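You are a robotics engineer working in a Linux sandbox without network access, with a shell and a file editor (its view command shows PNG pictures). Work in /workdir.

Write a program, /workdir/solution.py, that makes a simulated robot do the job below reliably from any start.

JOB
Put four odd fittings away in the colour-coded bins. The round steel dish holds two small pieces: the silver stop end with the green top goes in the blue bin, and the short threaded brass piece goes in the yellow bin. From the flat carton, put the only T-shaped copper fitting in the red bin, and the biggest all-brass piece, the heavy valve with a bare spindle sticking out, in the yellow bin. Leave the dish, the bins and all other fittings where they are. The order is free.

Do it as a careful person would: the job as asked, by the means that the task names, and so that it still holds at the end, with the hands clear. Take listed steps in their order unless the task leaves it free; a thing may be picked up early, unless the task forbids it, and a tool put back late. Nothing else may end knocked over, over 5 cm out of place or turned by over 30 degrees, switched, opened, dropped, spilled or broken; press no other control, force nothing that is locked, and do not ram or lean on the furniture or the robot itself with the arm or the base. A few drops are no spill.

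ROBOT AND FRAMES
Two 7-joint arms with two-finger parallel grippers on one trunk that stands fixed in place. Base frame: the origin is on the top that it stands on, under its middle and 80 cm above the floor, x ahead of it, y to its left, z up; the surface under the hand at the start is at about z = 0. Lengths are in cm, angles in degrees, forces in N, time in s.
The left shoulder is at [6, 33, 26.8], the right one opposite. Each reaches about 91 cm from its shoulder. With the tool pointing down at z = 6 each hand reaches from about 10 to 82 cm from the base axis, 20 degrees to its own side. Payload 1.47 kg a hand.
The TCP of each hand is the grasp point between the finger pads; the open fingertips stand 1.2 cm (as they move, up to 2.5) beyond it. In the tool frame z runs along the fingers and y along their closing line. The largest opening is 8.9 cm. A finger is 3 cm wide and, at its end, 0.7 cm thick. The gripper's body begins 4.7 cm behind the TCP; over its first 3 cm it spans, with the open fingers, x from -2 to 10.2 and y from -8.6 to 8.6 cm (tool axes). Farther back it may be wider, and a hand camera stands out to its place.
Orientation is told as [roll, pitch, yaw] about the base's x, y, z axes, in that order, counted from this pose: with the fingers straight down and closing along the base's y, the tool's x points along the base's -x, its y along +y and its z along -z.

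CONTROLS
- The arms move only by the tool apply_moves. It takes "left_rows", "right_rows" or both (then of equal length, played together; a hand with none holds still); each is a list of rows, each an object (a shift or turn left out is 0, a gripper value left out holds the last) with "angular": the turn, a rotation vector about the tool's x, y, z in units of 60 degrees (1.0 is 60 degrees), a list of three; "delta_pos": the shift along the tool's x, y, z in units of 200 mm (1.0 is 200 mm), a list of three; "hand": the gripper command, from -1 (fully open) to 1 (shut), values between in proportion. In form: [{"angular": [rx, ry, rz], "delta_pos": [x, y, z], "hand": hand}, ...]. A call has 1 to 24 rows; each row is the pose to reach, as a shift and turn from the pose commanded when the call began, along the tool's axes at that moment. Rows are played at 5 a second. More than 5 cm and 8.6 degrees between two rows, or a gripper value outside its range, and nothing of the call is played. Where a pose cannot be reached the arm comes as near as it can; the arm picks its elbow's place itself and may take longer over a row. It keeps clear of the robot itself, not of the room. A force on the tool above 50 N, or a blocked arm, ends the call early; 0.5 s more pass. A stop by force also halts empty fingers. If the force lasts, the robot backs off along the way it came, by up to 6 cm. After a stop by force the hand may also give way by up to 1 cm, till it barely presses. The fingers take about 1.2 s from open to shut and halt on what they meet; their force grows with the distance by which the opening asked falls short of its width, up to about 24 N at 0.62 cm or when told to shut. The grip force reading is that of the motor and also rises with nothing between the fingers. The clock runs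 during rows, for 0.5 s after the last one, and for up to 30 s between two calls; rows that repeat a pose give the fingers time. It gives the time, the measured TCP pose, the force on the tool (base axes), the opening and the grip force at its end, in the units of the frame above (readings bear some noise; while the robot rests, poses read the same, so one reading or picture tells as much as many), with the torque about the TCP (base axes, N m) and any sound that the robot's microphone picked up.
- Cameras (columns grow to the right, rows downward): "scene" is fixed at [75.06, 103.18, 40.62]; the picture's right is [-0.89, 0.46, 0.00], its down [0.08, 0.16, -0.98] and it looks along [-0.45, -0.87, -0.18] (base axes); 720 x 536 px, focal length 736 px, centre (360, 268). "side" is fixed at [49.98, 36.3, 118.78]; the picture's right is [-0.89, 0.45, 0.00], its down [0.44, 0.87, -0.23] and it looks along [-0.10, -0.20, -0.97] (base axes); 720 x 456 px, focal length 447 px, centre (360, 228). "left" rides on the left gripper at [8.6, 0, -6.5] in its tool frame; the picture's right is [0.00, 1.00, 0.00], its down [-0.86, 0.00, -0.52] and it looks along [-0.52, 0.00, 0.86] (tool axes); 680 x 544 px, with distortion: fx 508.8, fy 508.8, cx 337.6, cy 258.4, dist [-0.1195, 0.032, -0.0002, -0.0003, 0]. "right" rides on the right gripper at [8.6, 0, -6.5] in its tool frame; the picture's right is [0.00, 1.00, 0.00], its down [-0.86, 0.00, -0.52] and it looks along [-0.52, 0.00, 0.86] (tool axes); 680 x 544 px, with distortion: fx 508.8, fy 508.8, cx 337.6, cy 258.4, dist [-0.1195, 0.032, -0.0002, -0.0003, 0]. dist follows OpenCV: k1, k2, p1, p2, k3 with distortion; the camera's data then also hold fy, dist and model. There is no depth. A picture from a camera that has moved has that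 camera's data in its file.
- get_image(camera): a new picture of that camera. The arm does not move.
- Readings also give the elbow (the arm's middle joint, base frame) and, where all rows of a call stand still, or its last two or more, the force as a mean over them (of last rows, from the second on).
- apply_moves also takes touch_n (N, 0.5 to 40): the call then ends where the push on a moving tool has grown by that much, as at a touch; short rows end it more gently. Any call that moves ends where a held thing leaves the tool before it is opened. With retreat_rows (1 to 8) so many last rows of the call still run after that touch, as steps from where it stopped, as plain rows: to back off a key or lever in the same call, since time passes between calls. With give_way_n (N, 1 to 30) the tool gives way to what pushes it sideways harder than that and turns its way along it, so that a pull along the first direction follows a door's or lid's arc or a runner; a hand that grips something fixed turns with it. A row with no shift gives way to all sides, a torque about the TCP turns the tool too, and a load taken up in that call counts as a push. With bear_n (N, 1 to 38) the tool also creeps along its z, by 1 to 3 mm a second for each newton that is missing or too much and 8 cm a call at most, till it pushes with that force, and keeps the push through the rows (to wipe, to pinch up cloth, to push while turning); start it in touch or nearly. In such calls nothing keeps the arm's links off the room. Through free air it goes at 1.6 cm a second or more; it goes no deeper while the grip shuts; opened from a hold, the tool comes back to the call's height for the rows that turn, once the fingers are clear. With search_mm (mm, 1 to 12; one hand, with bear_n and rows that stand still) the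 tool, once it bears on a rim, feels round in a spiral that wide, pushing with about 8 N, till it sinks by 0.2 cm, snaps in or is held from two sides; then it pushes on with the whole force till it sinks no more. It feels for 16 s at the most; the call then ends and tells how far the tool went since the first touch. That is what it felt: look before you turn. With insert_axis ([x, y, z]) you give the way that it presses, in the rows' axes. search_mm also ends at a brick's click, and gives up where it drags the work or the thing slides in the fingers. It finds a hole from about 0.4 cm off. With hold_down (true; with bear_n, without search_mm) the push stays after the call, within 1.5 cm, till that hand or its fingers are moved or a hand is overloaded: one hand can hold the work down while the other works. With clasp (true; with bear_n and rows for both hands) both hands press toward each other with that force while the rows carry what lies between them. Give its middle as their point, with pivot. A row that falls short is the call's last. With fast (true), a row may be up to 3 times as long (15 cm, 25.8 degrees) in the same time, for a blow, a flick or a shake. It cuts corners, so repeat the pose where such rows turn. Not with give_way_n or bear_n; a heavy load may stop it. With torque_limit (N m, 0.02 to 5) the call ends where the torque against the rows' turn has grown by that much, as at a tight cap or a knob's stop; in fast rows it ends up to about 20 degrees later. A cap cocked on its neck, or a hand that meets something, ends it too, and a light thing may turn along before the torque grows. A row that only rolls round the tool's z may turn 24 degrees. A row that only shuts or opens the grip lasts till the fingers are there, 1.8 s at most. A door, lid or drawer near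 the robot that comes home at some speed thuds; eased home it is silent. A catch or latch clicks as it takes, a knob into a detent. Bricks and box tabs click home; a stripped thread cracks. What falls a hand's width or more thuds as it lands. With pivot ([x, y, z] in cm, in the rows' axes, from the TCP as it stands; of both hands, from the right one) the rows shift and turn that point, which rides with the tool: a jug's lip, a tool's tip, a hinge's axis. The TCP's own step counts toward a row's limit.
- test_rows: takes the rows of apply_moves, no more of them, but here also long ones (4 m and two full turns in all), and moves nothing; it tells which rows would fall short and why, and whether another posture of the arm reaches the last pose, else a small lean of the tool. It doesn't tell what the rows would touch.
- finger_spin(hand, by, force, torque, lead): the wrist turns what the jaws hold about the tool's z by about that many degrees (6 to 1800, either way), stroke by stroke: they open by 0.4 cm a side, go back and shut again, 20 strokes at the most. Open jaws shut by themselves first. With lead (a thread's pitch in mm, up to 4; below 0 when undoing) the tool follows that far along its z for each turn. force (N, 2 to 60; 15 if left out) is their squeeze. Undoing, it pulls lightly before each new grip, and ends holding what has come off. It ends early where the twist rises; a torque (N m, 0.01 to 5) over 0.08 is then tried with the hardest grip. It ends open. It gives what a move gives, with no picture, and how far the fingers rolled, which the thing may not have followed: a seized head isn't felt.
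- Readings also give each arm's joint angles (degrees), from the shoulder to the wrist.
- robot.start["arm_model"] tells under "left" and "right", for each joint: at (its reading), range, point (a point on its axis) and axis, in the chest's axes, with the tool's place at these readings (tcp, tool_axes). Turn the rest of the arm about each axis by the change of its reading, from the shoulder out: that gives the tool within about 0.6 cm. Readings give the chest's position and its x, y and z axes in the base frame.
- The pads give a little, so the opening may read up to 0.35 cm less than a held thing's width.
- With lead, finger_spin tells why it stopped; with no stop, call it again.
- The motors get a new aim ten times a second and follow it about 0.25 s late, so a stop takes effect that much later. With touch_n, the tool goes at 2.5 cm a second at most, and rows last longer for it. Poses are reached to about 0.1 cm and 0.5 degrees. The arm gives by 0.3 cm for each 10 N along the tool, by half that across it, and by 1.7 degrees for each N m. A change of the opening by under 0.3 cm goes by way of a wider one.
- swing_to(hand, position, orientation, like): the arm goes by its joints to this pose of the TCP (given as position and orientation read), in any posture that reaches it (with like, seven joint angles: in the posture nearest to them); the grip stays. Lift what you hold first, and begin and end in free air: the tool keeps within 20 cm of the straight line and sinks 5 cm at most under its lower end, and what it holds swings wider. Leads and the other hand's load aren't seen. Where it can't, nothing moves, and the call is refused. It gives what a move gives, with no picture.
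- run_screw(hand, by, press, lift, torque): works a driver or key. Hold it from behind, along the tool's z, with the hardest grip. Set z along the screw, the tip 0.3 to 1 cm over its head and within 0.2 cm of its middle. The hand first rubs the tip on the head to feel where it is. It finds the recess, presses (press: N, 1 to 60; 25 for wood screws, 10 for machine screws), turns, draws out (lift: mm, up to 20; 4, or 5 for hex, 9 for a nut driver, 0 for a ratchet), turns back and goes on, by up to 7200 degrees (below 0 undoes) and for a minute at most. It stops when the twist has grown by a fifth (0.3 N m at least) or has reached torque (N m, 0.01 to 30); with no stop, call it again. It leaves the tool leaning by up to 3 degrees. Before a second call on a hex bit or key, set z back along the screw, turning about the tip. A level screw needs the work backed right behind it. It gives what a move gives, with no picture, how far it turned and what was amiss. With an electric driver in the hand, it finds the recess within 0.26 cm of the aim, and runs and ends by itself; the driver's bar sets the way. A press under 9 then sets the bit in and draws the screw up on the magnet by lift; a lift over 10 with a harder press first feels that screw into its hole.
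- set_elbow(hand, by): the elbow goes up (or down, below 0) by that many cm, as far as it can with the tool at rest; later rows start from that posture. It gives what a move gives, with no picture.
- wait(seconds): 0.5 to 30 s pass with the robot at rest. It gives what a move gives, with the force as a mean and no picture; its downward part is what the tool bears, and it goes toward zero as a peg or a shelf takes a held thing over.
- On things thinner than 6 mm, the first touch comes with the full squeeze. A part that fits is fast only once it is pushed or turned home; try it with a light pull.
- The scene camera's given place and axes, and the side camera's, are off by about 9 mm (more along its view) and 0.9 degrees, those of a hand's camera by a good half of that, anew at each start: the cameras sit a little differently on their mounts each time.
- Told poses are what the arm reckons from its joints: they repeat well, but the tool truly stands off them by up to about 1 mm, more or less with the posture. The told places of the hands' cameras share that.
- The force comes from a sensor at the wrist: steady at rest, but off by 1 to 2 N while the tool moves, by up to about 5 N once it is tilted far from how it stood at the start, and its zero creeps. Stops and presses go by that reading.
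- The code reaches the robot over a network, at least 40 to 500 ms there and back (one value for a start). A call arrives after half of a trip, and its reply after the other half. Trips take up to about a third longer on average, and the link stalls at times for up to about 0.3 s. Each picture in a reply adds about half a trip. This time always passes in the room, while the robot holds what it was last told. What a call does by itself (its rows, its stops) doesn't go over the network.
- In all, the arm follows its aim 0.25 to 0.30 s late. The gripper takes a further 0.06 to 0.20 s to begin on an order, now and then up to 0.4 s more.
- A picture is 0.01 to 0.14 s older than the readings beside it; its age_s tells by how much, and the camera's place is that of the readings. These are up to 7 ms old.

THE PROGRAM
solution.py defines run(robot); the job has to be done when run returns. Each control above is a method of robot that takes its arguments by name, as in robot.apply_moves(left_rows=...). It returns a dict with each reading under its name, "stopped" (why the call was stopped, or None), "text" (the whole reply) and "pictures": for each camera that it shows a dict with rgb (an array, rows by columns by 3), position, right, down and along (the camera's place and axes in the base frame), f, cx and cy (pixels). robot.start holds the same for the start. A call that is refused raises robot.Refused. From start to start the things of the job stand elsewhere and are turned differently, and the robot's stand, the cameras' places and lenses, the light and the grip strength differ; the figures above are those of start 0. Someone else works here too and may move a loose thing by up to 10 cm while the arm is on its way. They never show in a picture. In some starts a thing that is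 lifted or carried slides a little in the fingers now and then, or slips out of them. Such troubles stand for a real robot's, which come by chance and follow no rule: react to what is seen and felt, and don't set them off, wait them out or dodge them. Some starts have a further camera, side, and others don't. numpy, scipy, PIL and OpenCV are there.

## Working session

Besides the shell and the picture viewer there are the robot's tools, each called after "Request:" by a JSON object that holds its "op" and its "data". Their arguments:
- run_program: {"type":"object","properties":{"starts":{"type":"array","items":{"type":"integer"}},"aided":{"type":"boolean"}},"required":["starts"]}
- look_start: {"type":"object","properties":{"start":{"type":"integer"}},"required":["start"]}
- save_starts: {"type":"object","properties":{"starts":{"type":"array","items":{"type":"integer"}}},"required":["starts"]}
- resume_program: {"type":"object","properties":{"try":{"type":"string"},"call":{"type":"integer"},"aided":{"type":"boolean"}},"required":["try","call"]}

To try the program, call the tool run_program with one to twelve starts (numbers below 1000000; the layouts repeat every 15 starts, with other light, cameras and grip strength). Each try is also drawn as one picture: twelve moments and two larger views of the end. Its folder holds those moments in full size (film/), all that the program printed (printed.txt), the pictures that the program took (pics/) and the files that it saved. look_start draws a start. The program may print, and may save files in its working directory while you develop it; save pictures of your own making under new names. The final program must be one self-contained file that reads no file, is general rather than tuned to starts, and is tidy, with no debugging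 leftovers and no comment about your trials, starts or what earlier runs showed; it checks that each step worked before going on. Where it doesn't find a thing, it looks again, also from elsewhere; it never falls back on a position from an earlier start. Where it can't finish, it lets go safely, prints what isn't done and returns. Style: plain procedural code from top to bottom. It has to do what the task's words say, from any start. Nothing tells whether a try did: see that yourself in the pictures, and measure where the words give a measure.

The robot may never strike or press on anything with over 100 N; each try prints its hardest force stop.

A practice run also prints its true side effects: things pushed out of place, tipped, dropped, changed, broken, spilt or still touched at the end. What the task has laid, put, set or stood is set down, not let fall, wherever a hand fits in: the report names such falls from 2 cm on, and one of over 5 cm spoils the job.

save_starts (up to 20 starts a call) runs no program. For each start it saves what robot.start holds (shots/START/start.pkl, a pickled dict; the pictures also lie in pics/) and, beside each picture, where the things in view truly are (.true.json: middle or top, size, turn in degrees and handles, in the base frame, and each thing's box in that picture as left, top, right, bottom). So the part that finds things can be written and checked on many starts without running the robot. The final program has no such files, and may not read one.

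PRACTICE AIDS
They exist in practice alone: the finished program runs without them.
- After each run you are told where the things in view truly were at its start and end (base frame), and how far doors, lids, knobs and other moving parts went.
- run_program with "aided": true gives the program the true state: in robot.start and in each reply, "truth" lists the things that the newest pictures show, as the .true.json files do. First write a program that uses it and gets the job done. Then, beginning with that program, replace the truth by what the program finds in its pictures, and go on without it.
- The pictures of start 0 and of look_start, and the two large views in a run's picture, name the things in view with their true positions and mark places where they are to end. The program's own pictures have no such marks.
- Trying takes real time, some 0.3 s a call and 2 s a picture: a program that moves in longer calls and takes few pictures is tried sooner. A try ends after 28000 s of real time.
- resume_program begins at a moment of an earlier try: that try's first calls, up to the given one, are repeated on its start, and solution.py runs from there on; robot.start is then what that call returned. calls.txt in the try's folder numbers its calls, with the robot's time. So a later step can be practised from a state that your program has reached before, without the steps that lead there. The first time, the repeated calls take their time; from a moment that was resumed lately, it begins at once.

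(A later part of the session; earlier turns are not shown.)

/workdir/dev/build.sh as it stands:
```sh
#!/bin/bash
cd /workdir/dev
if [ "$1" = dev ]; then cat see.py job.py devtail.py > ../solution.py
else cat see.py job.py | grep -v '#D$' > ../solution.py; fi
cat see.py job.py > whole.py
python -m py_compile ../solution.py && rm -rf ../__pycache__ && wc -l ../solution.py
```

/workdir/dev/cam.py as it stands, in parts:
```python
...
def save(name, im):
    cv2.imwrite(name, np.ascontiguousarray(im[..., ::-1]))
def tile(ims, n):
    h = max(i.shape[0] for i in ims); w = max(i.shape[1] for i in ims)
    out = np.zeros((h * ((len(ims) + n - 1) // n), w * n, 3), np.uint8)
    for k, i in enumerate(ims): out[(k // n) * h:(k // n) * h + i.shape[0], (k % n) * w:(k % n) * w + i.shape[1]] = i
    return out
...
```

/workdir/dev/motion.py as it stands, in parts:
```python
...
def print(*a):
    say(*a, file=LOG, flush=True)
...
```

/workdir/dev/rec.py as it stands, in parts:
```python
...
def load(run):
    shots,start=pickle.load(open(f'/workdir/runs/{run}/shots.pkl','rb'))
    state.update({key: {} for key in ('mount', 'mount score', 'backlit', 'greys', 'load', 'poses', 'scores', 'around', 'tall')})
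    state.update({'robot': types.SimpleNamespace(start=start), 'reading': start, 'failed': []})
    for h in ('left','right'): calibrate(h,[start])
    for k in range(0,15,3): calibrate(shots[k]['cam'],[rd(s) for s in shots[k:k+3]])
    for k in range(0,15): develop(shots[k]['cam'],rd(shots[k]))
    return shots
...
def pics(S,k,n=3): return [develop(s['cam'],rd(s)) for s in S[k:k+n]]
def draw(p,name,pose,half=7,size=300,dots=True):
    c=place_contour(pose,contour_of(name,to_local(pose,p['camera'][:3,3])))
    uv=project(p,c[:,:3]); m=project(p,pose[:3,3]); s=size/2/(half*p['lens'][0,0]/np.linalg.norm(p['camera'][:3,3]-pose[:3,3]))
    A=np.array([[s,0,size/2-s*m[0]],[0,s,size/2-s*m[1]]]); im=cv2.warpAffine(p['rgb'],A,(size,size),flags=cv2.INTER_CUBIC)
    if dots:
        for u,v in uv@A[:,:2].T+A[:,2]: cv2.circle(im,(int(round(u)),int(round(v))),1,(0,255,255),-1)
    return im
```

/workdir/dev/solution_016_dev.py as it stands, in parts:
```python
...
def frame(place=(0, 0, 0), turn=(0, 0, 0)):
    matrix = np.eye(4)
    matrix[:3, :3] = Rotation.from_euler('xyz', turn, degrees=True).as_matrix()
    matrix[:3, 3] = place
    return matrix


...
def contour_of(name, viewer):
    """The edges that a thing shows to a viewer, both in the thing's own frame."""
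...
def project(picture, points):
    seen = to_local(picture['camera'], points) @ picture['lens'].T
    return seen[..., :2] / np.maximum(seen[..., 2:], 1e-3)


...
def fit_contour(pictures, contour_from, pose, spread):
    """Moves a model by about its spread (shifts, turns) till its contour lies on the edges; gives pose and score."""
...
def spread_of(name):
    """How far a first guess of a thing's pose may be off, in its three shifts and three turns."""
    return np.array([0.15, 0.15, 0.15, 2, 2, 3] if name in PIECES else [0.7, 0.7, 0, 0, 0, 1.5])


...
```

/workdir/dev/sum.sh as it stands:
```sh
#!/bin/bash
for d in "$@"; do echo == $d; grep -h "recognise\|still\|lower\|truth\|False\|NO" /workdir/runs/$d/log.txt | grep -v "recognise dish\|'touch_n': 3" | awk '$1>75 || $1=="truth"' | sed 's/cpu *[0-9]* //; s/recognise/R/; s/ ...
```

View /workdir/runs/016_start10090/film.png

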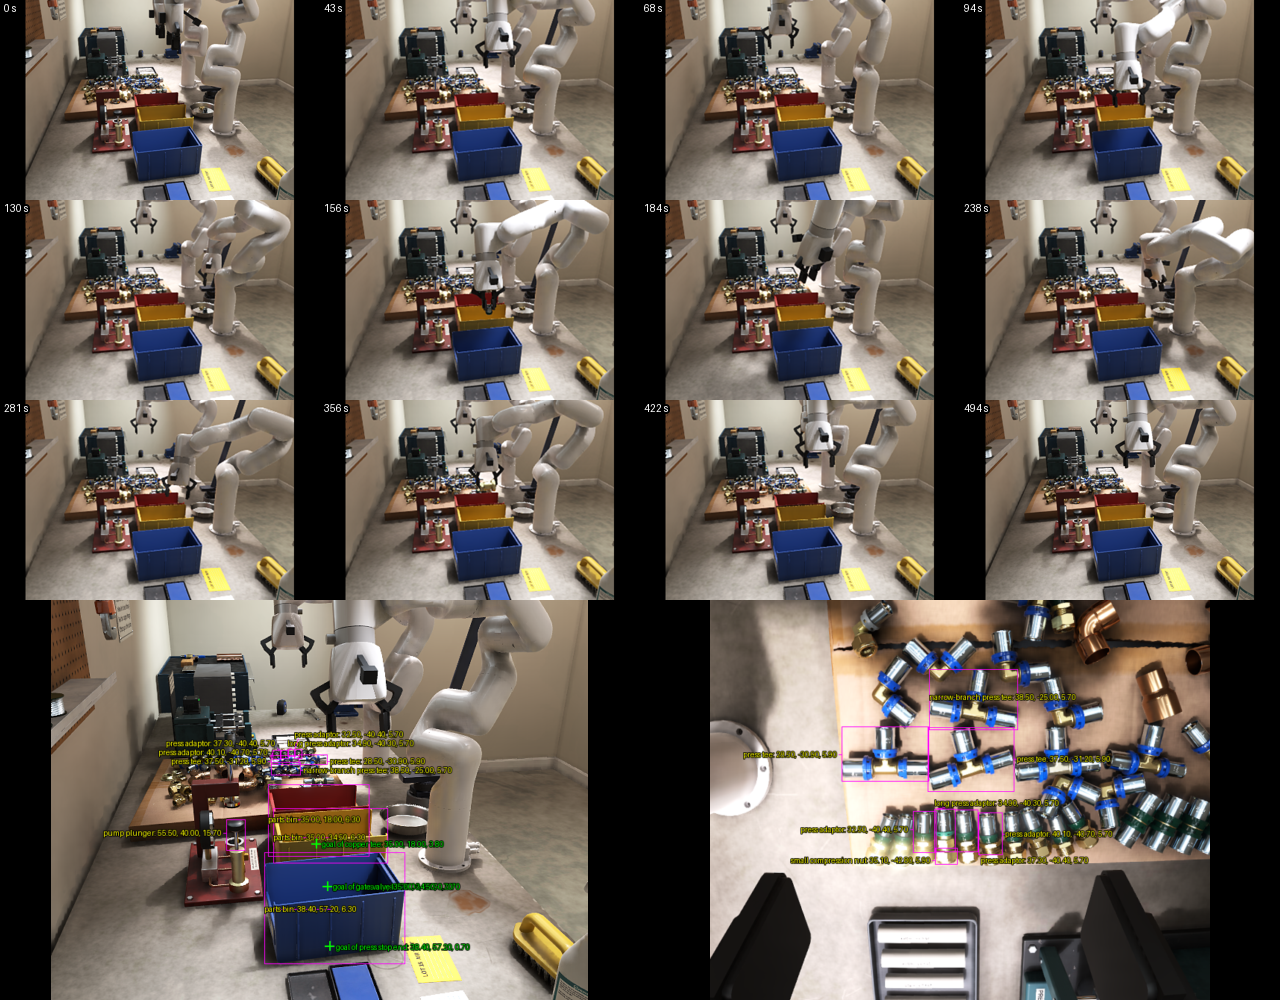

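```bash
cd /workdir; for r in 016_start12122 016_start2012 016_start4034 016_start6056 016_start9089; do echo == $r; grep -B12 -A3 "move False {'step': 1, 'touch_n': 5}" runs/$r/log.txt | grep -A1 "plans\|'step': 1, \|set_open" | grep -v "^--" | cut -c1-260; done; grep -h -i "stopped" runs/016_start9089/calls.txt | head; sed -n 1,5p runs/016_start9089/calls.txt | cut -c1-300
```

```text
== 016_start12122
 218.9 cpu 121 plans threaded piece
        1.83 grasp [9.5, 11.0, 3.9, 0.0, 20.0, -89.8] open 4.8 put [31.9, 38.2, 3.5, 0.0, 20.0, -89.9]
 235.1 cpu 121 set_opening 4.8 -> 4.8 
 237.8 cpu 121 move True  left [9.5, 11.0, 10.0, 0.3, 20.2, -89.8] w=4.8 gf=0.2 F=[-0.1, -0.5, -0.1] J=[47, -24, 38, 158, 12, 63, 162] 
 242.0 cpu 121 move False {'step': 1, 'touch_n': 5} left [9.5, 10.9, 4.1, -0.1, 20.1, -89.6] w=4.8 gf=0.1 F=[-0.5, -0.9, 1.1] J=[42, -11, 42, 161, 8, 48, 168] stopped in row 9 (left hand): the force on the tool changed by as much
 243.8 cpu 121 set_opening 0.0 -> 3.01 
 245.6 cpu 121 move True {'step': 1.5} left [9.4, 11.1, 7.7, 0.0, 20.0, -89.6] w=3.01 gf=27.4 F=[-0.1, -0.5, -0.7] J=[45, -21, 40, 160, 12, 57, 163] 
 246.8 cpu 121 set_opening 0.0 -> 3.01 
== 016_start2012
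 295.0 cpu 136 plans brass valve
        0.55 grasp [51.1, -4.1, 7.9, 0.0, 20.0, -262.5] open 7.9 put [33.9, 31.4, 3.9, 0.0, 20.0, -269.9]
 304.7 cpu 136 set_opening 7.9 -> 7.89 
 306.3 cpu 136 move True  left [51.1, -4.2, 13.8, 0.1, 20.2, -262.4] w=7.89 gf=0.2 F=[0.6, 0.3, 0.5] J=[47, 20, -12, 112, 30, 39, -69] 
 310.1 cpu 136 move False {'step': 1, 'touch_n': 5} left [51.1, -4.2, 8.1, 0.2, 20.1, -262.4] w=7.89 gf=0.1 F=[0.5, 0.3, -0.1] J=[44, 26, -8, 113, 35, 32, -74] stopped in row 8 (left hand): the force on the tool changed by as much
 315.9 cpu 136 set_opening 0.0 -> 6.55 
 317.5 cpu 136 move True {'step': 1.5} left [51.1, -4.1, 11.7, -0.1, 19.9, -262.5] w=6.55 gf=28.0 F=[0.6, 0.4, -4.4] J=[46, 22, -10, 113, 31, 36, -70] 
 318.5 cpu 136 set_opening 0.0 -> 6.55 
== 016_start4034
 219.9 cpu 137 plans threaded piece
        2.23 grasp [10.0, 11.6, 4.1, 0.0, 20.0, -359.7] open 3.7 put [30.9, 30.6, 3.6, 0.0, 20.0, -269.9]
 235.6 cpu 137 set_opening 3.7 -> 3.69 
 237.9 cpu 137 move True  left [10.0, 11.6, 10.2, 0.0, 19.8, -359.9] w=3.69 gf=0.1 F=[0.3, 0.2, -0.1] J=[83, -37, -23, 170, 6, 53, -118] 
 241.6 cpu 137 move False {'step': 1, 'touch_n': 5} left [10.0, 11.6, 4.2, -0.1, 20.3, -359.8] w=3.69 gf=0.0 F=[0.1, 0.0, 0.7] J=[90, -22, -29, 173, 13, 36, -127] stopped in row 9 (left hand): the force on the tool changed by as much
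 243.2 cpu 137 set_opening 0.0 -> 2.52 
 244.8 cpu 137 move True {'step': 1.5} left [10.0, 11.7, 8.0, 0.0, 19.7, -359.3] w=2.52 gf=20.7 F=[0.3, 0.2, -0.4] J=[84, -33, -24, 172, 7, 47, -120] 
 245.8 cpu 137 set_opening 0.0 -> 2.52 
== 016_start6056
 232.7 cpu 121 plans threaded piece
        2.36 grasp [8.9, 11.4, 4.1, 0.0, 20.0, -179.7] open 3.7 put [32.0, 38.1, 3.6, 0.0, 20.0, -89.9]
 248.2 cpu 121 set_opening 3.7 -> 3.67 
 250.7 cpu 121 move True  left [5.6, 5.0, 38.1, 0.1, 19.8, -120.3] w=3.67 gf=0.0 F=[-0.5, 0.0, -0.2] J=[53, -28, 33, 112, 2, 107, 141] 
 260.7 cpu 122 move False {'step': 1, 'touch_n': 5} left [8.8, 11.3, 4.2, 0.1, 19.7, -179.7] w=3.67 gf=0.1 F=[-0.4, 0.1, 1.0] J=[72, -28, 32, 178, -10, 30, 109] stopped in row 9 (left hand): the force on the tool changed by as much
 262.6 cpu 122 set_opening 0.0 -> 2.52 
 264.5 cpu 122 move True {'step': 1.5} left [8.9, 11.5, 8.1, 0.1, 20.1, -179.7] w=2.52 gf=26.1 F=[-0.5, -0.3, -0.6] J=[79, -40, 26, 177, -5, 43, 103] 
 265.8 cpu 122 set_opening 0.0 -> 2.52 
== 016_start9089
 311.4 cpu 146 plans brass valve
        0.40 grasp [51.0, -4.4, 8.0, 0.0, 20.0, -263.7] open 7.4 put [34.1, 37.8, 3.9, 0.0, 20.0, -90.1]
 323.5 cpu 146 set_opening 7.4 -> 7.39 
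 325.8 cpu 147 move True  left [36.9, 4.6, 38.1, 0.0, 19.8, -149.9] w=7.39 gf=0.1 F=[0.2, -0.1, 0.0] J=[30, -15, 20, 110, -14, 81, 81] 
 336.2 cpu 147 move False {'step': 1, 'touch_n': 5} left [51.0, -4.4, 8.4, 0.0, 20.2, -263.7] w=7.39 gf=0.0 F=[0.0, 0.0, 0.2] J=[43, 25, -7, 113, 34, 32, -74] stopped in row 9 (left hand): the force on the tool changed by as much
 342.1 cpu 147 set_opening 0.0 -> 6.55 
 343.8 cpu 147 move True {'step': 1.5} left [51.0, -4.4, 11.8, 0.0, 20.3, -263.7] w=6.55 gf=25.7 F=[-0.3, 0.0, -4.4] J=[44, 22, -8, 112, 31, 36, -71] 
 344.9 cpu 147 set_opening 0.0 -> 6.55 
 420.6 cpu 168 plans copper tee
        0.72 grasp [59.8, -12.8, 7.8, 0.0, 20.0, -96.2] open 5.0 put [34.9, 22.1, 3.7, 0.0, 20.0, -90.1]
 431.0 cpu 168 set_opening 5.0 -> 4.99 
 432.9 cpu 168 move True  right [59.8, -12.8, 13.9, 0.0, 20.0, -96.1] w=4.99 gf=0.0 F=[0.9, 0.4, -0.1] J=[29, 22, -16, 107, 33, 49, -91] 
 437.6 cpu 168 move False {'step': 1, 'touch_n': 5} right [59.7, -12.8, 7.7, 0.0, 19.9, -96.2] w=4.99 gf=0.0 F=[0.8, 0.7, 0.7] J=[29, 28, -15, 109, 39, 43, -96] stopped in row 9 (right hand): the force on the tool changed by as muc
 439.3 cpu 168 set_opening 0.0 -> 3.77 
 441.0 cpu 168 move True {'step': 1.5} right [59.8, -12.7, 11.6, 0.2, 20.0, -96.2] w=3.77 gf=25.4 F=[0.7, 0.2, -1.4] J=[30, 24, -16, 108, 36, 47, -93] 
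 442.1 cpu 168 set_opening 0.0 -> 3.77 
1 3.0 s swing_to
2 4.9 s apply_moves
3 7.1 s swing_to
4 7.3 s test_rows
5 8.8 s apply_moves
```

```bash
cd /workdir/dev; ./build.sh dev; cat sliptail.py >> ../solution.py
```

```text
1097 ../solution.py
```

Request:
{"op": "run_program", "data": {"starts": [45,46,48,49], "aided": true}}

```text
start 45: the program ran to its end; ended at 878 s after 407 calls; force stops 0; side effects: none; picture: runs/017_start45/film.png
truly, at the start (base frame, cm): press stop end middle [9.5, 16.8, 3.1], turned -90.0 degrees; parts bin middle [39.3, 54.6, 6.3], turned -84.0 degrees; brass nipple middle [9.5, 11.5, 2.5], turned -90.0 degrees; parts bin middle [35.0, 34.5, 6.3], turned -90.0 degrees; copper tee middle [59.6, -14.6, 6.3], turned 84.0 degrees; parts bin middle [35.0, 18.0, 6.3], turned -90.0 degrees; gate valve middle [51.1, -3.0, 6.5], turned 96.0 degrees; pump plunger middle [55.5, 40.0, 15.7], slid to -0.0 (shut 0.0, open 4.0); test clamp middle [56.0, 23.0, 22.5], slid to 0.01 (shut 0.0, open 4.3); large press adaptor middle [44.5, -4.8, 6.3], turned 4.0 degrees; green-collared reducing tee middle [37.2, -3.4, 5.7], turned 99.0 degrees; large compression nut middle [48.7, -4.9, 6.7], turned 96.0 degrees; medium compression nut middle [44.7, -7.2, 6.3], turned 4.0 degrees; gauge needle middle [60.7, 31.7, 11.4], turned to -0.0 degrees (shut 0.0, open 275.0); valve spindle middle [50.6, 1.2, 5.4], turned to 0.0 degrees (shut 0.0, open 1440.0); union nut middle [53.7, -4.3, 7.2], turned to -2.5 degrees (shut 0.0, open 360.0)
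truly, at the end (base frame, cm): press stop end middle [34.9, 49.9, 2.1], turned 54.0 degrees; parts bin middle [39.3, 54.6, 6.3], turned -84.0 degrees; brass nipple middle [31.1, 30.1, 1.5], turned -179.0 degrees; parts bin middle [35.0, 34.5, 6.3], turned -90.0 degrees; copper tee middle [56.0, -3.4, 7.3], turned -36.0 degrees; parts bin middle [34.8, 18.1, 6.3], turned -91.0 degrees; gate valve middle [34.0, 36.0, 2.4], turned -89.0 degrees; press tee middle [37.5, -31.2, 5.9], turned 106.0 degrees; narrow-branch press tee middle [38.5, -25.0, 5.7], turned 80.0 degrees; press tee middle [28.5, -30.9, 5.9], turned 89.0 degrees; long press adaptor middle [34.9, -40.3, 5.7], turned 3.0 degrees; press adaptor middle [37.3, -40.4, 5.7], turned 6.0 degrees; press adaptor middle [32.5, -40.4, 5.7], turned -2.0 degrees; pump plunger middle [55.5, 40.0, 15.7], slid to -0.0 (shut 0.0, open 4.0); press adaptor middle [40.1, -40.7, 5.7], turned 7.0 degrees; small compression nut middle [35.0, -42.9, 5.9], turned 3.0 degrees
truly, parts that move: pump plunger slides from 0 (shut) to 40 (open) mm: -0 at the start, -0 to -0 on the way, -0 at the end; test clamp slides from 0 (shut) to 43 (open) mm: 0.1 at the start, 0.1 to 0.1 on the way, 0.1 at the end; gauge needle turns from 0 (shut) to 275 (open) degrees: -0 at the start, -0 to -0 on the way, -0 at the end; valve spindle turns from 0 (shut) to 1440 (open) degrees: 0 at the start, 0 to 0 on the way, 0 at the end; union nut turns from 0 (shut) to 360 (open) degrees: -2.5 at the start, -14.7 to -2.5 on the way, -13.1 at the end; bleed tap turns from 0 (shut) to 90 (open) degrees: 0 at the start, 0 to 0 on the way, 0 at the end; side nut turns from 0 (shut) to 360 (open) degrees: -0 at the start, -0 to -0 on the way, 0 at the end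; side nut turns from 0 (shut) to 360 (open) degrees: 0 at the start, 0 to 0 on the way, 0 at the end
SLIP stop end [26.9, 19.9, 19.4, 0.4, 20.1, -162.3]
The stop end is out of the fingers; looking for it again.
The fingers did not close on the stop end.
The fingers did not close on the stop end.
The fingers did not close on the stop end.
The fingers did not close on the stop end.
The stop end is in the blue bin.
SLIP threaded piece [9.1, 11.5, 8.0, 0.0, 20.1, -179.5]
The threaded piece is out of the fingers; looking for it again.
The threaded piece is in the yellow bin.
SLIP brass valve [51.1, -4.3, 21.3, 0.0, 20.1, -262.7]
The brass valve is out of the fingers; looking for it again.
The brass valve is in the yellow bin.
SLIP copper tee [50.4, -7.6, 23.6, 0.0, 13.8, -24.1]
The copper tee is out of the fingers; looking for it again.
The copper tee does not show where it was; looking again.
Not done: the copper tee is not in the red bin.

start 46: the program ran to its end; ended at 907 s after 382 calls; force stops 0; side effects: none; picture: runs/017_start46/film.png
truly, at the start (base frame, cm): press stop end middle [9.5, 16.8, 3.1], turned -90.0 degrees; parts bin middle [51.3, 59.5, 6.3], turned 91.0 degrees; brass nipple middle [9.5, 11.5, 2.5], turned -90.0 degrees; parts bin middle [35.0, 34.5, 6.3], turned -90.0 degrees; copper tee middle [59.6, -14.6, 6.3], turned 84.0 degrees; parts bin middle [35.0, 18.0, 6.3], turned -90.0 degrees; gate valve middle [51.1, -3.0, 6.5], turned 96.0 degrees; pump plunger middle [55.5, 40.0, 15.7], slid to -0.0 (shut 0.0, open 4.0); test clamp middle [56.0, 23.0, 22.5], slid to 0.01 (shut 0.0, open 4.3); small green press elbow middle [44.5, 58.0, 1.6], turned 91.0 degrees; green-collared reducing tee middle [37.2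, -3.4, 5.7], turned 99.0 degrees; gauge needle middle [60.7, 31.7, 11.4], turned to -0.0 degrees (shut 0.0, open 275.0); bleed tap middle [55.0, 33.0, 5.0], turned to 0.0 degrees (shut 0.0, open 90.0); green-collared press tee middle [29.8, -9.0, 5.7], turned 94.0 degrees; large press adaptor middle [44.5, -4.8, 6.3], turned 4.0 degrees; medium compression nut middle [44.7, -7.2, 6.3], turned 4.0 degrees
truly, at the end (base frame, cm): press stop end middle [56.2, 63.0, 2.1], turned -29.0 degrees; parts bin middle [51.3, 59.5, 6.3], turned 91.0 degrees; brass nipple middle [31.4, 38.6, 1.5], turned 0.0 degrees; parts bin middle [35.0, 34.5, 6.3], turned -90.0 degrees; copper tee middle [33.1, 20.0, 2.2], turned 89.0 degrees; parts bin middle [34.9, 17.3, 6.3], turned -91.0 degrees; gate valve middle [37.6, 12.9, 3.3], turned -8.0 degrees; press tee middle [37.5, -31.2, 5.9], turned 106.0 degrees; narrow-branch press tee middle [38.5, -25.0, 5.7], turned 80.0 degrees; press tee middle [28.5, -30.9, 5.9], turned 89.0 degrees; long press adaptor middle [34.9, -40.3, 5.7], turned 3.0 degrees; press adaptor middle [37.3, -40.4, 5.7], turned 6.0 degrees; pump plunger middle [55.5, 40.0, 15.7], slid to -0.0 (shut 0.0, open 4.0); press adaptor middle [32.5, -40.4, 5.7], turned -2.0 degrees; press adaptor middle [40.1, -40.7, 5.7], turned 7.0 degrees; small compression nut middle [35.0, -42.9, 5.9], turned 3.0 degrees
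truly, parts that move: pump plunger slides from 0 (shut) to 40 (open) mm: -0 at the start, -0 to -0 on the way, -0 at the end; test clamp slides from 0 (shut) to 43 (open) mm: 0.1 at the start, 0.1 to 0.1 on the way, 0.1 at the end; gauge needle turns from 0 (shut) to 275 (open) degrees: -0 at the start, -0 to -0 on the way, -0 at the end; bleed tap turns from 0 (shut) to 90 (open) degrees: 0 at the start, 0 to 0 on the way, 0 at the end; union nut turns from 0 (shut) to 360 (open) degrees: -2.5 at the start, -18.7 to -2.5 on the way, -18.7 at the end; side nut turns from 0 (shut) to 360 (open) degrees: -0 at the start, -0 to -0 on the way, -0 at the end; valve spindle turns from 0 (shut) to 1440 (open) degrees: 0 at the start, 0 to 0 on the way, 0 at the end
SLIP stop end [12.9, 16.9, 19.4, 0.0, 20.1, -104.4]
The stop end is out of the fingers; looking for it again.
The stop end is in the blue bin.
SLIP threaded piece [9.0, 11.6, 8.1, 0.0, 19.9, -179.8]
The threaded piece is out of the fingers; looking for it again.
The yellow bin does not show where it was; looking again.
The threaded piece is in the yellow bin.
SLIP brass valve [40.5, 18.0, 33.1, 0.0, 20.0, -267.1]
The brass valve is out of the fingers; looking for it again.
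Not done: the brass valve is not in the yellow bin.
SLIP copper tee [59.8, -12.7, 11.6, 0.1, 19.9, -95.6]
The copper tee is out of the fingers; looking for it again.
The copper tee is in the red bin.

start 48: the program ran to its end; ended at 720 s after 358 calls; force stops 0; side effects: brass elbow was pushed out of place; picture: runs/017_start48/film.png
truly, at the start (base frame, cm): press stop end middle [9.5, 16.8, 3.1], turned -90.0 degrees; parts bin middle [57.5, 55.8, 6.3], turned -104.0 degrees; brass nipple middle [9.5, 11.5, 2.5], turned -90.0 degrees; parts bin middle [35.0, 34.5, 6.3], turned -90.0 degrees; copper tee middle [59.6, -14.6, 6.3], turned 84.0 degrees; parts bin middle [35.0, 18.0, 6.3], turned -90.0 degrees; gate valve middle [51.1, -3.0, 6.5], turned 96.0 degrees; test clamp middle [56.0, 23.0, 22.5], slid to 0.01 (shut 0.0, open 4.3); green-collared reducing tee middle [37.2, -3.4, 5.7], turned 99.0 degrees; large press adaptor middle [44.5, -4.8, 6.3], turned 4.0 degrees; large compression nut middle [48.7, -4.9, 6.7], turned 96.0 degrees; medium compression nut middle [44.7, -7.2, 6.3], turned 4.0 degrees; valve spindle middle [50.6, 1.2, 5.4], turned to 0.0 degrees (shut 0.0, open 1440.0); union nut middle [53.7, -4.2, 7.2], turned to -2.5 degrees (shut 0.0, open 360.0); side nut middle [54.9, 0.3, 6.0], turned to -0.0 degrees (shut 0.0, open 360.0); green-collared press tee middle [29.8, -9.0, 5.7], turned 94.0 degrees
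truly, at the end (base frame, cm): press stop end middle [51.7, 52.9, 2.1], turned 80.0 degrees; parts bin middle [57.5, 55.8, 6.3], turned -104.0 degrees; brass nipple middle [21.2, 16.9, 1.1], turned -33.0 degrees; parts bin middle [35.0, 34.5, 6.3], turned -90.0 degrees; copper tee middle [32.2, 18.3, 2.2], turned 169.0 degrees; parts bin middle [34.3, 17.7, 6.3], turned -90.0 degrees; gate valve middle [32.3, 32.7, 2.4], turned 91.0 degrees; press tee middle [37.5, -31.2, 5.9], turned 106.0 degrees; narrow-branch press tee middle [38.5, -25.0, 5.7], turned 80.0 degrees; press tee middle [28.5, -30.9, 5.9], turned 89.0 degrees; long press adaptor middle [34.9, -40.3, 5.7], turned 3.0 degrees; press adaptor middle [37.3, -40.4, 5.7], turned 6.0 degrees; press adaptor middle [32.5, -40.4, 5.7], turned -2.0 degrees; pump plunger middle [55.5, 40.0, 15.7], slid to -0.0 (shut 0.0, open 4.0); press adaptor middle [40.1, -40.7, 5.7], turned 7.0 degrees; small compression nut middle [35.1, -42.8, 5.9], turned 3.0 degrees
truly, parts that move: test clamp slides from 0 (shut) to 43 (open) mm: 0.1 at the start, 0.1 to 0.1 on the way, 0.1 at the end; valve spindle turns from 0 (shut) to 1440 (open) degrees: 0 at the start, 0 to 0 on the way, 0 at the end; union nut turns from 0 (shut) to 360 (open) degrees: -2.5 at the start, -15.5 to -2.5 on the way, -13.2 at the end; side nut turns from 0 (shut) to 360 (open) degrees: -0 at the start, -0 to 0.1 on the way, 0.1 at the end; pump plunger slides from 0 (shut) to 40 (open) mm: -0 at the start, -0 to -0 on the way, -0 at the end; gauge needle turns from 0 (shut) to 275 (open) degrees: -0 at the start, -0 to -0 on the way, -0 at the end; bleed tap turns from 0 (shut) to 90 (open) degrees: 0 at the start, 0 to 0 on the way, 0 at the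 end
SLIP stop end [9.4, 16.3, 9.7, 0.1, 19.9, -104.9]
The stop end is out of the fingers; looking for it again.
The stop end is in the blue bin.
SLIP threaded piece [17.0, 9.5, 18.6, 0.2, 19.9, -161.6]
The threaded piece is out of the fingers; looking for it again.
The fingers did not close on the threaded piece.
The fingers did not close on the threaded piece.
The fingers did not close on the threaded piece.
The fingers did not close on the threaded piece.
The fingers did not close on the threaded piece.
Not done: the threaded piece is not in the yellow bin.
SLIP brass valve [51.2, -4.2, 25.7, 0.0, 20.0, -262.8]
The brass valve is out of the fingers; looking for it again.
The brass valve is in the yellow bin.
SLIP copper tee [59.0, -12.0, 22.0, -0.2, 19.7, -100.5]
The copper tee is out of the fingers; looking for it again.
The copper tee is in the red bin.

start 49: the program ran to its end; ended at 1199 s after 489 calls; force stops 0; side effects: none; picture: runs/017_start49/film.png
truly, at the start (base frame, cm): press stop end middle [4.5, 16.8, 3.1], turned -90.0 degrees; parts bin middle [40.6, 55.6, 6.3], turned 84.0 degrees; brass nipple middle [4.5, 11.5, 2.5], turned -90.0 degrees; parts bin middle [30.0, 34.5, 6.3], turned -90.0 degrees; copper tee middle [54.6, -14.6, 6.3], turned 84.0 degrees; parts bin middle [30.0, 18.0, 6.3], turned -90.0 degrees; gate valve middle [46.1, -3.0, 6.5], turned 96.0 degrees; pump plunger middle [50.5, 40.0, 15.7], slid to -0.0 (shut 0.0, open 4.0); test clamp middle [51.0, 23.0, 22.5], slid to 0.01 (shut 0.0, open 4.3); gauge needle middle [55.7, 31.7, 11.4], turned to -0.0 degrees (shut 0.0, open 275.0); small green press elbow middle [40.7, 54.7, 1.6], turned 84.0 degrees; small green press elbow middle [33.6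, 55.0, 1.6], turned 84.0 degrees; bleed tap middle [50.0, 33.0, 5.0], turned to 0.0 degrees (shut 0.0, open 90.0); green-collared reducing tee middle [32.2, -3.4, 5.7], turned 99.0 degrees; large press adaptor middle [39.5, -4.8, 6.3], turned 4.0 degrees; medium compression nut middle [39.7, -7.2, 6.3], turned 4.0 degrees
truly, at the end (base frame, cm): press stop end middle [26.7, 14.3, 1.7], turned -24.0 degrees; parts bin middle [40.6, 55.6, 6.3], turned 84.0 degrees; brass nipple middle [29.6, 33.8, 1.5], turned -102.0 degrees; parts bin middle [30.0, 34.5, 6.3], turned -90.0 degrees; copper tee middle [33.6, 17.0, 2.2], turned 1.0 degrees; parts bin middle [30.2, 18.4, 6.3], turned -89.0 degrees; gate valve middle [25.5, 19.6, 2.4], turned 118.0 degrees; pump plunger middle [50.5, 40.0, 15.7], slid to -0.0 (shut 0.0, open 4.0); press tee middle [32.5, -31.2, 5.9], turned 106.0 degrees; press tee middle [42.6, -31.1, 5.9], turned 96.0 degrees; press elbow middle [44.0, -36.1, 6.3], turned -120.0 degrees; narrow-branch press tee middle [33.5, -25.0, 5.7], turned 80.0 degrees; press adaptor middle [35.1, -40.7, 5.7], turned 7.0 degrees; press adaptor middle [37.9, -40.6, 5.7], turned 6.0 degrees; press adaptor middle [40.3, -40.0, 5.7], turned 20.0 degrees; press adaptor middle [32.3, -40.4, 5.7], turned 6.0 degrees
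truly, parts that move: pump plunger slides from 0 (shut) to 40 (open) mm: -0 at the start, -0 to -0 on the way, -0 at the end; test clamp slides from 0 (shut) to 43 (open) mm: 0.1 at the start, 0.1 to 0.1 on the way, 0.1 at the end; gauge needle turns from 0 (shut) to 275 (open) degrees: -0 at the start, -0 to -0 on the way, -0 at the end; bleed tap turns from 0 (shut) to 90 (open) degrees: 0 at the start, 0 to 0 on the way, 0 at the end; union nut turns from 0 (shut) to 360 (open) degrees: -2.5 at the start, -5.7 to 11.8 on the way, 11.8 at the end; side nut turns from 0 (shut) to 360 (open) degrees: 0 at the start, 0 to 0 on the way, -0 at the end; valve spindle turns from 0 (shut) to 1440 (open) degrees: 0 at the start, 0 to 0 on the way, 0 at the end
SLIP stop end [26.5, 21.6, 19.4, 0.1, 20.3, -113.0]
The stop end is out of the fingers; looking for it again.
Not done: the stop end is not in the blue bin.
SLIP threaded piece [27.3, 27.2, 18.5, -0.2, 20.1, -118.8]
The threaded piece is out of the fingers; looking for it again.
The threaded piece is in the yellow bin.
SLIP brass valve [32.8, 25.1, 21.6, 0.1, 19.9, -140.4]
The brass valve is out of the fingers; looking for it again.
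Not done: the brass valve is not in the yellow bin.
SLIP copper tee [41.8, 2.6, 23.5, 0.2, 13.2, -48.0]
The copper tee is out of the fingers; looking for it again.
The copper tee is in the red bin.
```

```bash
cd /workdir/dev; ./build.sh; for r in 45 48; do echo == $r; grep -h "SLIP\|truth\|find \|plans\|grasp\|'step': 1,\|set_opening 0.0" ../runs/017_start$r/log.txt | sed 's/cpu *[0-9]* //; s/ gf=.*F=/ F=/; s/ J=.*\] / /; s/\.0\b//g' | awk -v r=$r '/SLIP stop/{if(r==45)p=1} /SLIP thr/{p=(r==48)} /SLIP brass/{p=0} p' | awk '/grasp/{g++; if(g>1) next} !/grasp/{g=0} {print}' | cut -c1-130 | head -48; done
```

```text
1045 ../solution.py
== 45
SLIP stop end [26.9, 19.9, 19.4, 0.4, 20.1, -162.3]
 155.3 set_opening 0 -> 0 
      truth press stop end ([27.4, 20.1, 2.1], -132, 0)
 164.4 find stop end True 0.33 [27.44, 20.08, 2.18] [-0, -0, -120] n=2851
 164.4 plans stop end
        0.51 grasp [27, 19.8, 4.6, 0, 20, -150] open 4.2 put [34.9, 50.3, 4.5, 0, 20, -263.2]
 214.3 find stop end True 0.40 [27.37, 20.31, 2.03] [0, 0, -120] n=2689
 214.3 plans stop end
        0.37 grasp [27.9, 20.4, 4.4, 0, 20, -345] open 4.2 put [34.8, 51.1, 4.5, 0, 20, -263.2]
 237.2 find stop end True 0.40 [27.35, 20.35, 2.01] [0, 0, -120] n=2345
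 237.2 plans stop end
        0.28 grasp [27.1, 19.9, 4.4, 0, 20, -120] open 3.7 put [34.9, 50.3, 4.5, 0, 20, -263.2]
 278 find stop end True 0.41 [27.37, 20.35, 2.02] [0, 0, -120] n=2403
 278 plans stop end
        0.19 grasp [27.6, 19.9, 4.4, 0, 20, -60] open 3.2 put [34.9, 50.3, 4.5, 0, 20, -263.2]
 319.9 find stop end True 0.41 [27.37, 20.36, 2.01] [0, 0, -120] n=2360
 319.9 plans stop end
        0.09 grasp [27.4, 19.8, 4.4, 0, 20, -90] open 3.2 put [34.9, 50.3, 4.5, 0, 20, -263.2]
 344.9 set_opening 0 -> 2.24 
 347.9 set_opening 0 -> 2.24 
 357.6 set_opening 0 -> 2.24 
      truth press stop end ([34.9, 49.9, 16.5], 54, 1)
      truth press stop end ([34.9, 49.9, 2.1], 54, 0)
 384.8 find stop end True 0.38 [34.92, 49.87, 2.3] [0, 1, 66] n=3399
 395.6 find yellow True 0.40 [35.09, 34.58, -0] [-0, -0, 0] n=7857
 412.3 find threaded piece True 0.41 [9.58, 11.39, 2.16] [90, 0, 90] n=4197
 412.3 plans threaded piece
        2.36 grasp [9, 11.4, 4.1, 0, 20, -179.5] open 3.7 put [32.1, 38.1, 3.6, 0, 20, -89.8]
 440.7 set_opening 0 -> 2.53 
== 48
SLIP threaded piece [17, 9.5, 18.6, 0.2, 19.9, -161.6]
 266.8 set_opening 0 -> 0 
      truth brass nipple ([21.7, 17, 1.1], -42, 90)
 290.3 find threaded piece True 0.28 [21.65, 16.96, 0.83] [92, 0, 138] n=1713
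 290.3 plans threaded piece
        0.34 grasp [21.3, 16.6, 2.8, 0, 20, -131.9] open 3.7 put [32, 37.8, 3.6, 0, 20, -89.8]
 316.2 find threaded piece True 0.33 [21.67, 17.03, 0.98] [90, -0, 138] n=2815
 316.2 plans threaded piece
        0.11 grasp [22, 17.4, 2.9, 0, 20, -312.2] open 4.2 put [31.1, 30.6, 3.6, 0, 20, -269.8]
      truth brass nipple ([21.5, 17, 1.1], -38, 90)
      truth red ([34.7, 18.1, 6.3], -91, 0)
 348.6 find threaded piece True 0.34 [21.45, 17.04, 0.87] [90, 0, 142] n=2531
 348.6 plans threaded piece
        -0.72 grasp [21.9, 16.7, 2.8, 0, 20, -398.3] open 3.8 put [32.1, 30.6, 3.5, 0, 20, -269.8]
      truth brass nipple ([21.2, 16.9, 1.1], -33, 90)
      truth red ([34.3, 17.7, 6.3], -90, 0)
 373.8 find threaded piece True 0.37 [21.13, 16.97, 0.96] [91, 0, 146] n=2587
 373.8 plans threaded piece
        -0.89 grasp [21.4, 17.4, 2.9, 0, 20, -304.1] open 3.2 put [31.1, 30.6, 3.6, 0, 20, -269.8]
 397.9 find threaded piece True 0.35 [21.09, 16.93, 0.96] [90, 0, 147] n=2740
 397.9 plans threaded piece
        -1.07 grasp [20.8, 16.5, 2.9, 0, 20, -123.3] open 4.2 put [32, 37.8, 3.6, 0, 20, -89.8]
 425.9 find threaded piece True 0.33 [21.18, 16.95, 0.86] [90, 0, 146] n=2985
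 447.9 find yellow True 0.41 [35.05, 34.59, -0] [-0, -0, 0] n=7235
 464.1 find brass valve True 0.34 [51.19, -4.62, 7.09] [-6, 14, 96] n=5855
 464.1 plans brass valve
        0.42 grasp [51.1, -4.3, 8.1, 0, 20, -262.7] open 7.4 put [32.1, 31.3, 3.9, 0, 20, -269.7]
 493.8 set_opening 0 -> 6.56 
 496.7 set_opening 0 -> 6.56 
```

```bash
cd /workdir/dev; for r in 45 48; do echo == $r; awk -v r=$r '/SLIP stop/{if(r==45)p=1} /SLIP thr/{p=(r==48)} /SLIP brass/{p=0} p' ../runs/017_start$r/log.txt | grep "touch_n': 5\|still\|find red" | sed 's/cpu *[0-9]* //; s/ gf=.*F=/ F=/; s/\.0\b//g; s/{.step.: 1, .touch_n.: 5}//' | cut -c1-170 | head -9; done; grep "recognise red\|recognise yellow" ../runs/017_start45/log.txt ../runs/017_start48/log.txt | cut -c9-130 | head -12
```

```text
== 45
 193.2 is_still_there stop end True 0.39/0.33 [27.41, 20.11, 2.14] [-1, -3, -120]
 196.9 move False {'touch_n': 5} left [27.1, 19.7, 5.6, 0, 20.1, -150.1] w=4.2 F=[-0.3, -0.1, -0.4] J=[21, -29, 28, 178, -16, 24, 90] stopped in row 8 (left hand): the fo
 228 move False {'touch_n': 5} left [27.9, 20.4, 10.1, 0.2, 20, -344.8] w=4.16 F=[-0.1, 0.1, -0.6] J=[49, -20, -29, 156, 3, 57, -144] stopped in row 3 (left hand): the fo
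 259.9 move False {'touch_n': 5} left [27.1, 19.8, 5.8, -0.1, 20, -120.2] w=3.76 F=[-0.3, 0.9, 1.4] J=[10, -24, 40, 170, -7, 36, 113] stopped in row 8 (left hand): the fo
 309.6 move False {'touch_n': 5} left [27.6, 20.9, 8.1, 0.1, 19.9, -285.1] w=3.15 F=[-0.3, -0.1, -0.4] J=[39, -33, -28, 174, 8, 37, -97] stopped in row 5 (left hand): the
 342.6 move False {'touch_n': 5} left [27.4, 19.8, 4.9, -0.1, 19.8, -90] w=3.25 F=[-0.2, 0, -0.2] J=[-2, -15, 47, 162, -6, 42, 137] stopped in row 8 (left hand): the forc
 357.6 is_still_there blue True 0.30/0.40 [39.37, 54.72, -0] [0, -0, 6]
 364.5 move True {'touch_n': 5} left [34.9, 50.3, 5.5, -0.1, 20, -263.6] w=2.24 F=[-0.1, -0.1, -0.9] J=[50, -67, -92, 142, -56, 66, -81] 
 433.7 is_still_there threaded piece True 0.41/0.41 [9.43, 11.42, 2.37] [92, 0, 91]
== 48
 306.6 is_still_there threaded piece True 0.27/0.28 [21.6, 16.99, 0.86] [91, 0, 138]
 308.1 move False {'touch_n': 5} left [21.3, 16.3, 9, 0.6, 20.2, -131.6] w=3.76 F=[-1.1, 0.1, 2.4] J=[97, -37, -37, 168, -46, 63, 145] stopped in row 2 (left hand): the f
 340.4 move False {'touch_n': 5} left [22.4, 17.4, 9.1, -1.5, 20, -312.5] w=4.16 F=[0.5, -0.3, -0.5] J=[46, -38, -24, 174, 8, 46, -110] stopped in row 3 (left hand): the 
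 364.2 move False {'touch_n': 5} left [22, 16.8, 9.3, 0.1, 20, -398.1] w=3.84 F=[0.8, -0.1, -0.2] J=[70, -20, -27, 158, -7, 60, -167] stopped in row 2 (left hand): the fo
 389.7 move False {'touch_n': 5} left [21.8, 17.2, 9.2, -1.2, 20.3, -304.5] w=3.17 F=[1, 0.1, 0] J=[46, -43, -23, 177, 7, 44, -101] stopped in row 2 (left hand): the forc
 417.9 move False {'touch_n': 5} left [20.8, 16.5, 8.2, 0.4, 20.3, -123.3] w=4.29 F=[-1, -1.2, 3] J=[32, -34, 37, 170, 2, 48, 117] stopped in row 4 (left hand): the force
 484.1 is_still_there brass valve True 0.39/0.34 [51.11, -4.66, 6.93] [-6, 14, 96]
 487.9 move True {'touch_n': 5} left [51.2, -4.3, 8, 0.1, 20, -262.7] w=7.39 F=[0.6, -0.5, -0.8] J=[42, 26, -6, 113, 33, 32, -73] 
017_start45/log.txt:  11.2 cpu   7 recognise red 0.00 [34.21, -5.27, 0.0] [0.0, 0.0, -88.0] rival 0.00
017_start45/log.txt:  11.2 cpu  10 recognise yellow 0.02 [58.79, -8.96, 0.0] [-0.0, -0.0, 18.0] rival 0.02
017_start45/log.txt:  50.2 cpu  54 recognise red 0.19 [54.32, 35.96, -0.0] [0.0, 0.0, 90.0] rival 0.00
017_start45/log.txt:  50.2 cpu  57 recognise yellow 0.45 [35.25, 34.54, 0.0] [-0.0, -0.0, 0.0] rival 0.37
017_start45/log.txt:  71.5 cpu  67 recognise red 0.45 [35.32, 18.0, -0.0] [-0.0, -0.0, 0.0] rival 0.27
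017_start45/log.txt: 395.6 cpu 147 recognise yellow 0.40 [35.09, 34.58, -0.0] [-0.0, -0.0, 0.0] rival 0.33
017_start45/log.txt: 536.9 cpu 182 recognise yellow 0.40 [35.11, 34.56, -0.0] [-0.0, -0.0, 0.0] rival 0.25
017_start45/log.txt: 702.8 cpu 218 recognise red 0.38 [34.88, 18.05, -0.0] [0.0, -0.0, -1.0] rival 0.24
017_start48/log.txt:  10.0 cpu   7 recognise red 0.00 [38.29, -3.7, 0.0] [-0.0, 0.0, 179.0] rival 0.00
017_start48/log.txt:  10.0 cpu  10 recognise yellow 0.02 [57.87, -6.64, -0.0] [0.0, -0.0, 19.0] rival 0.02
017_start48/log.txt:  47.9 cpu  51 recognise red 0.21 [54.21, 37.02, -0.0] [-0.0, -0.0, -90.0] rival 0.21
017_start48/log.txt:  47.9 cpu  54 recognise yellow 0.44 [35.15, 34.61, -0.0] [-0.0, -0.0, 0.0] rival 0.38
```

```bash
cd /workdir/dev; ./build.sh dev >/dev/null; ./build.sh >/dev/null; cat > t_miss.py <<'EOF'
from rec import *
import re
cv2.setNumThreads(1)
KEY={'stop end':'press stop end','threaded piece':'brass nipple','brass valve':'gate valve','copper tee':'copper tee'}
ims=[]
for run,name in [('017_start49','stop end'),('017_start49','brass valve'),('017_start46','brass valve'),('017_start45','copper tee')]:
    S=load(run); k=None; slipped=False; n=0
    for l in open(f'/workdir/runs/{run}/log.txt'):
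        m=re.search(r'take_picture #(\d+)',l)
        if m: k=int(m[1])
        if l.startswith('SLIP '+name): slipped=True
        m=re.search(r'recognise '+name+r' ([\d.]+) (\[.*?\]) (\[.*?\])',l)
        if m and slipped and n<3 and all('cam' in s for s in S[k-2:k+1]):
            P=pics(S,k-2); t=S[k]['truth'][KEY[name]]; uv=project(P[0],np.array(t[0]))
            if not(0<uv[0]<680 and 0<uv[1]<544): continue
            n+=1; pose=frame(eval(m[2]),eval(m[3]))
            e=fit_contour(P,lambda v:contour_of(name,v),pose,spread_of(name))[1]
            print(run,name,k-2,'score',m[1],'edges %.2f'%e,m[2],m[3],'truth',t)
            ims.append(draw(P[0],name,frame(t[0]),half=8,size=300,dots=False))
save('v.png',tile(ims,4))
EOF
python t_miss.py
```

```text
017_start49 stop end 20 score 0.15 edges 0.14 [20.26, 42.24, 1.02] [87.0, 1.0, 89.0] truth ([23.7, 12.9, 1.7], -124.0, 96)
017_start49 stop end 29 score 0.08 edges 0.08 [17.96, 40.15, 2.31] [-10.0, 10.0, -60.0] truth ([23.7, 12.9, 1.7], -124.0, 96)
017_start49 stop end 32 score 0.22 edges 0.19 [19.73, 26.66, 1.31] [95.0, 0.0, -2.0] truth ([23.7, 12.9, 1.7], -124.0, 96)
017_start49 brass valve 90 score 0.13 edges 0.13 [38.25, 28.62, 6.61] [-175.0, 17.0, -179.0] truth ([25.5, 19.6, 2.4], 118.0, 96)
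017_start49 brass valve 93 score 0.15 edges 0.14 [37.91, 28.63, 6.53] [-175.0, 26.0, -175.0] truth ([25.5, 19.6, 2.4], 118.0, 96)
017_start49 brass valve 99 score 0.11 edges 0.11 [22.1, 28.55, 8.58] [-9.0, 20.0, -4.0] truth ([25.5, 19.6, 2.4], 118.0, 96)
017_start46 brass valve 57 score 0.12 edges 0.12 [46.86, 31.26, 6.68] [-25.0, 16.0, 80.0] truth ([37.6, 12.9, 3.3], -8.0, 148)
017_start46 brass valve 60 score 0.11 edges 0.10 [32.92, 32.06, 2.31] [-177.0, 10.0, -180.0] truth ([37.6, 12.9, 3.3], -8.0, 148)
017_start46 brass valve 63 score 0.10 edges 0.10 [24.5, 39.59, 2.76] [179.0, 0.0, -112.0] truth ([37.6, 12.9, 3.3], -8.0, 148)
017_start45 copper tee 87 score 0.25 edges 0.23 [55.79, -2.38, 5.58] [20.0, -1.0, -44.0] truth ([56.0, -3.4, 7.3], -36.0, 70)
017_start45 copper tee 90 score 0.27 edges 0.26 [55.32, -2.68, 6.06] [22.0, 5.0, -41.0] truth ([56.0, -3.4, 7.3], -36.0, 70)
017_start45 copper tee 95 score 0.44 edges 0.43 [54.95, -2.7, 7.45] [20.0, 19.0, -36.0] truth ([56.0, -3.4, 7.3], -36.0, 70)
```

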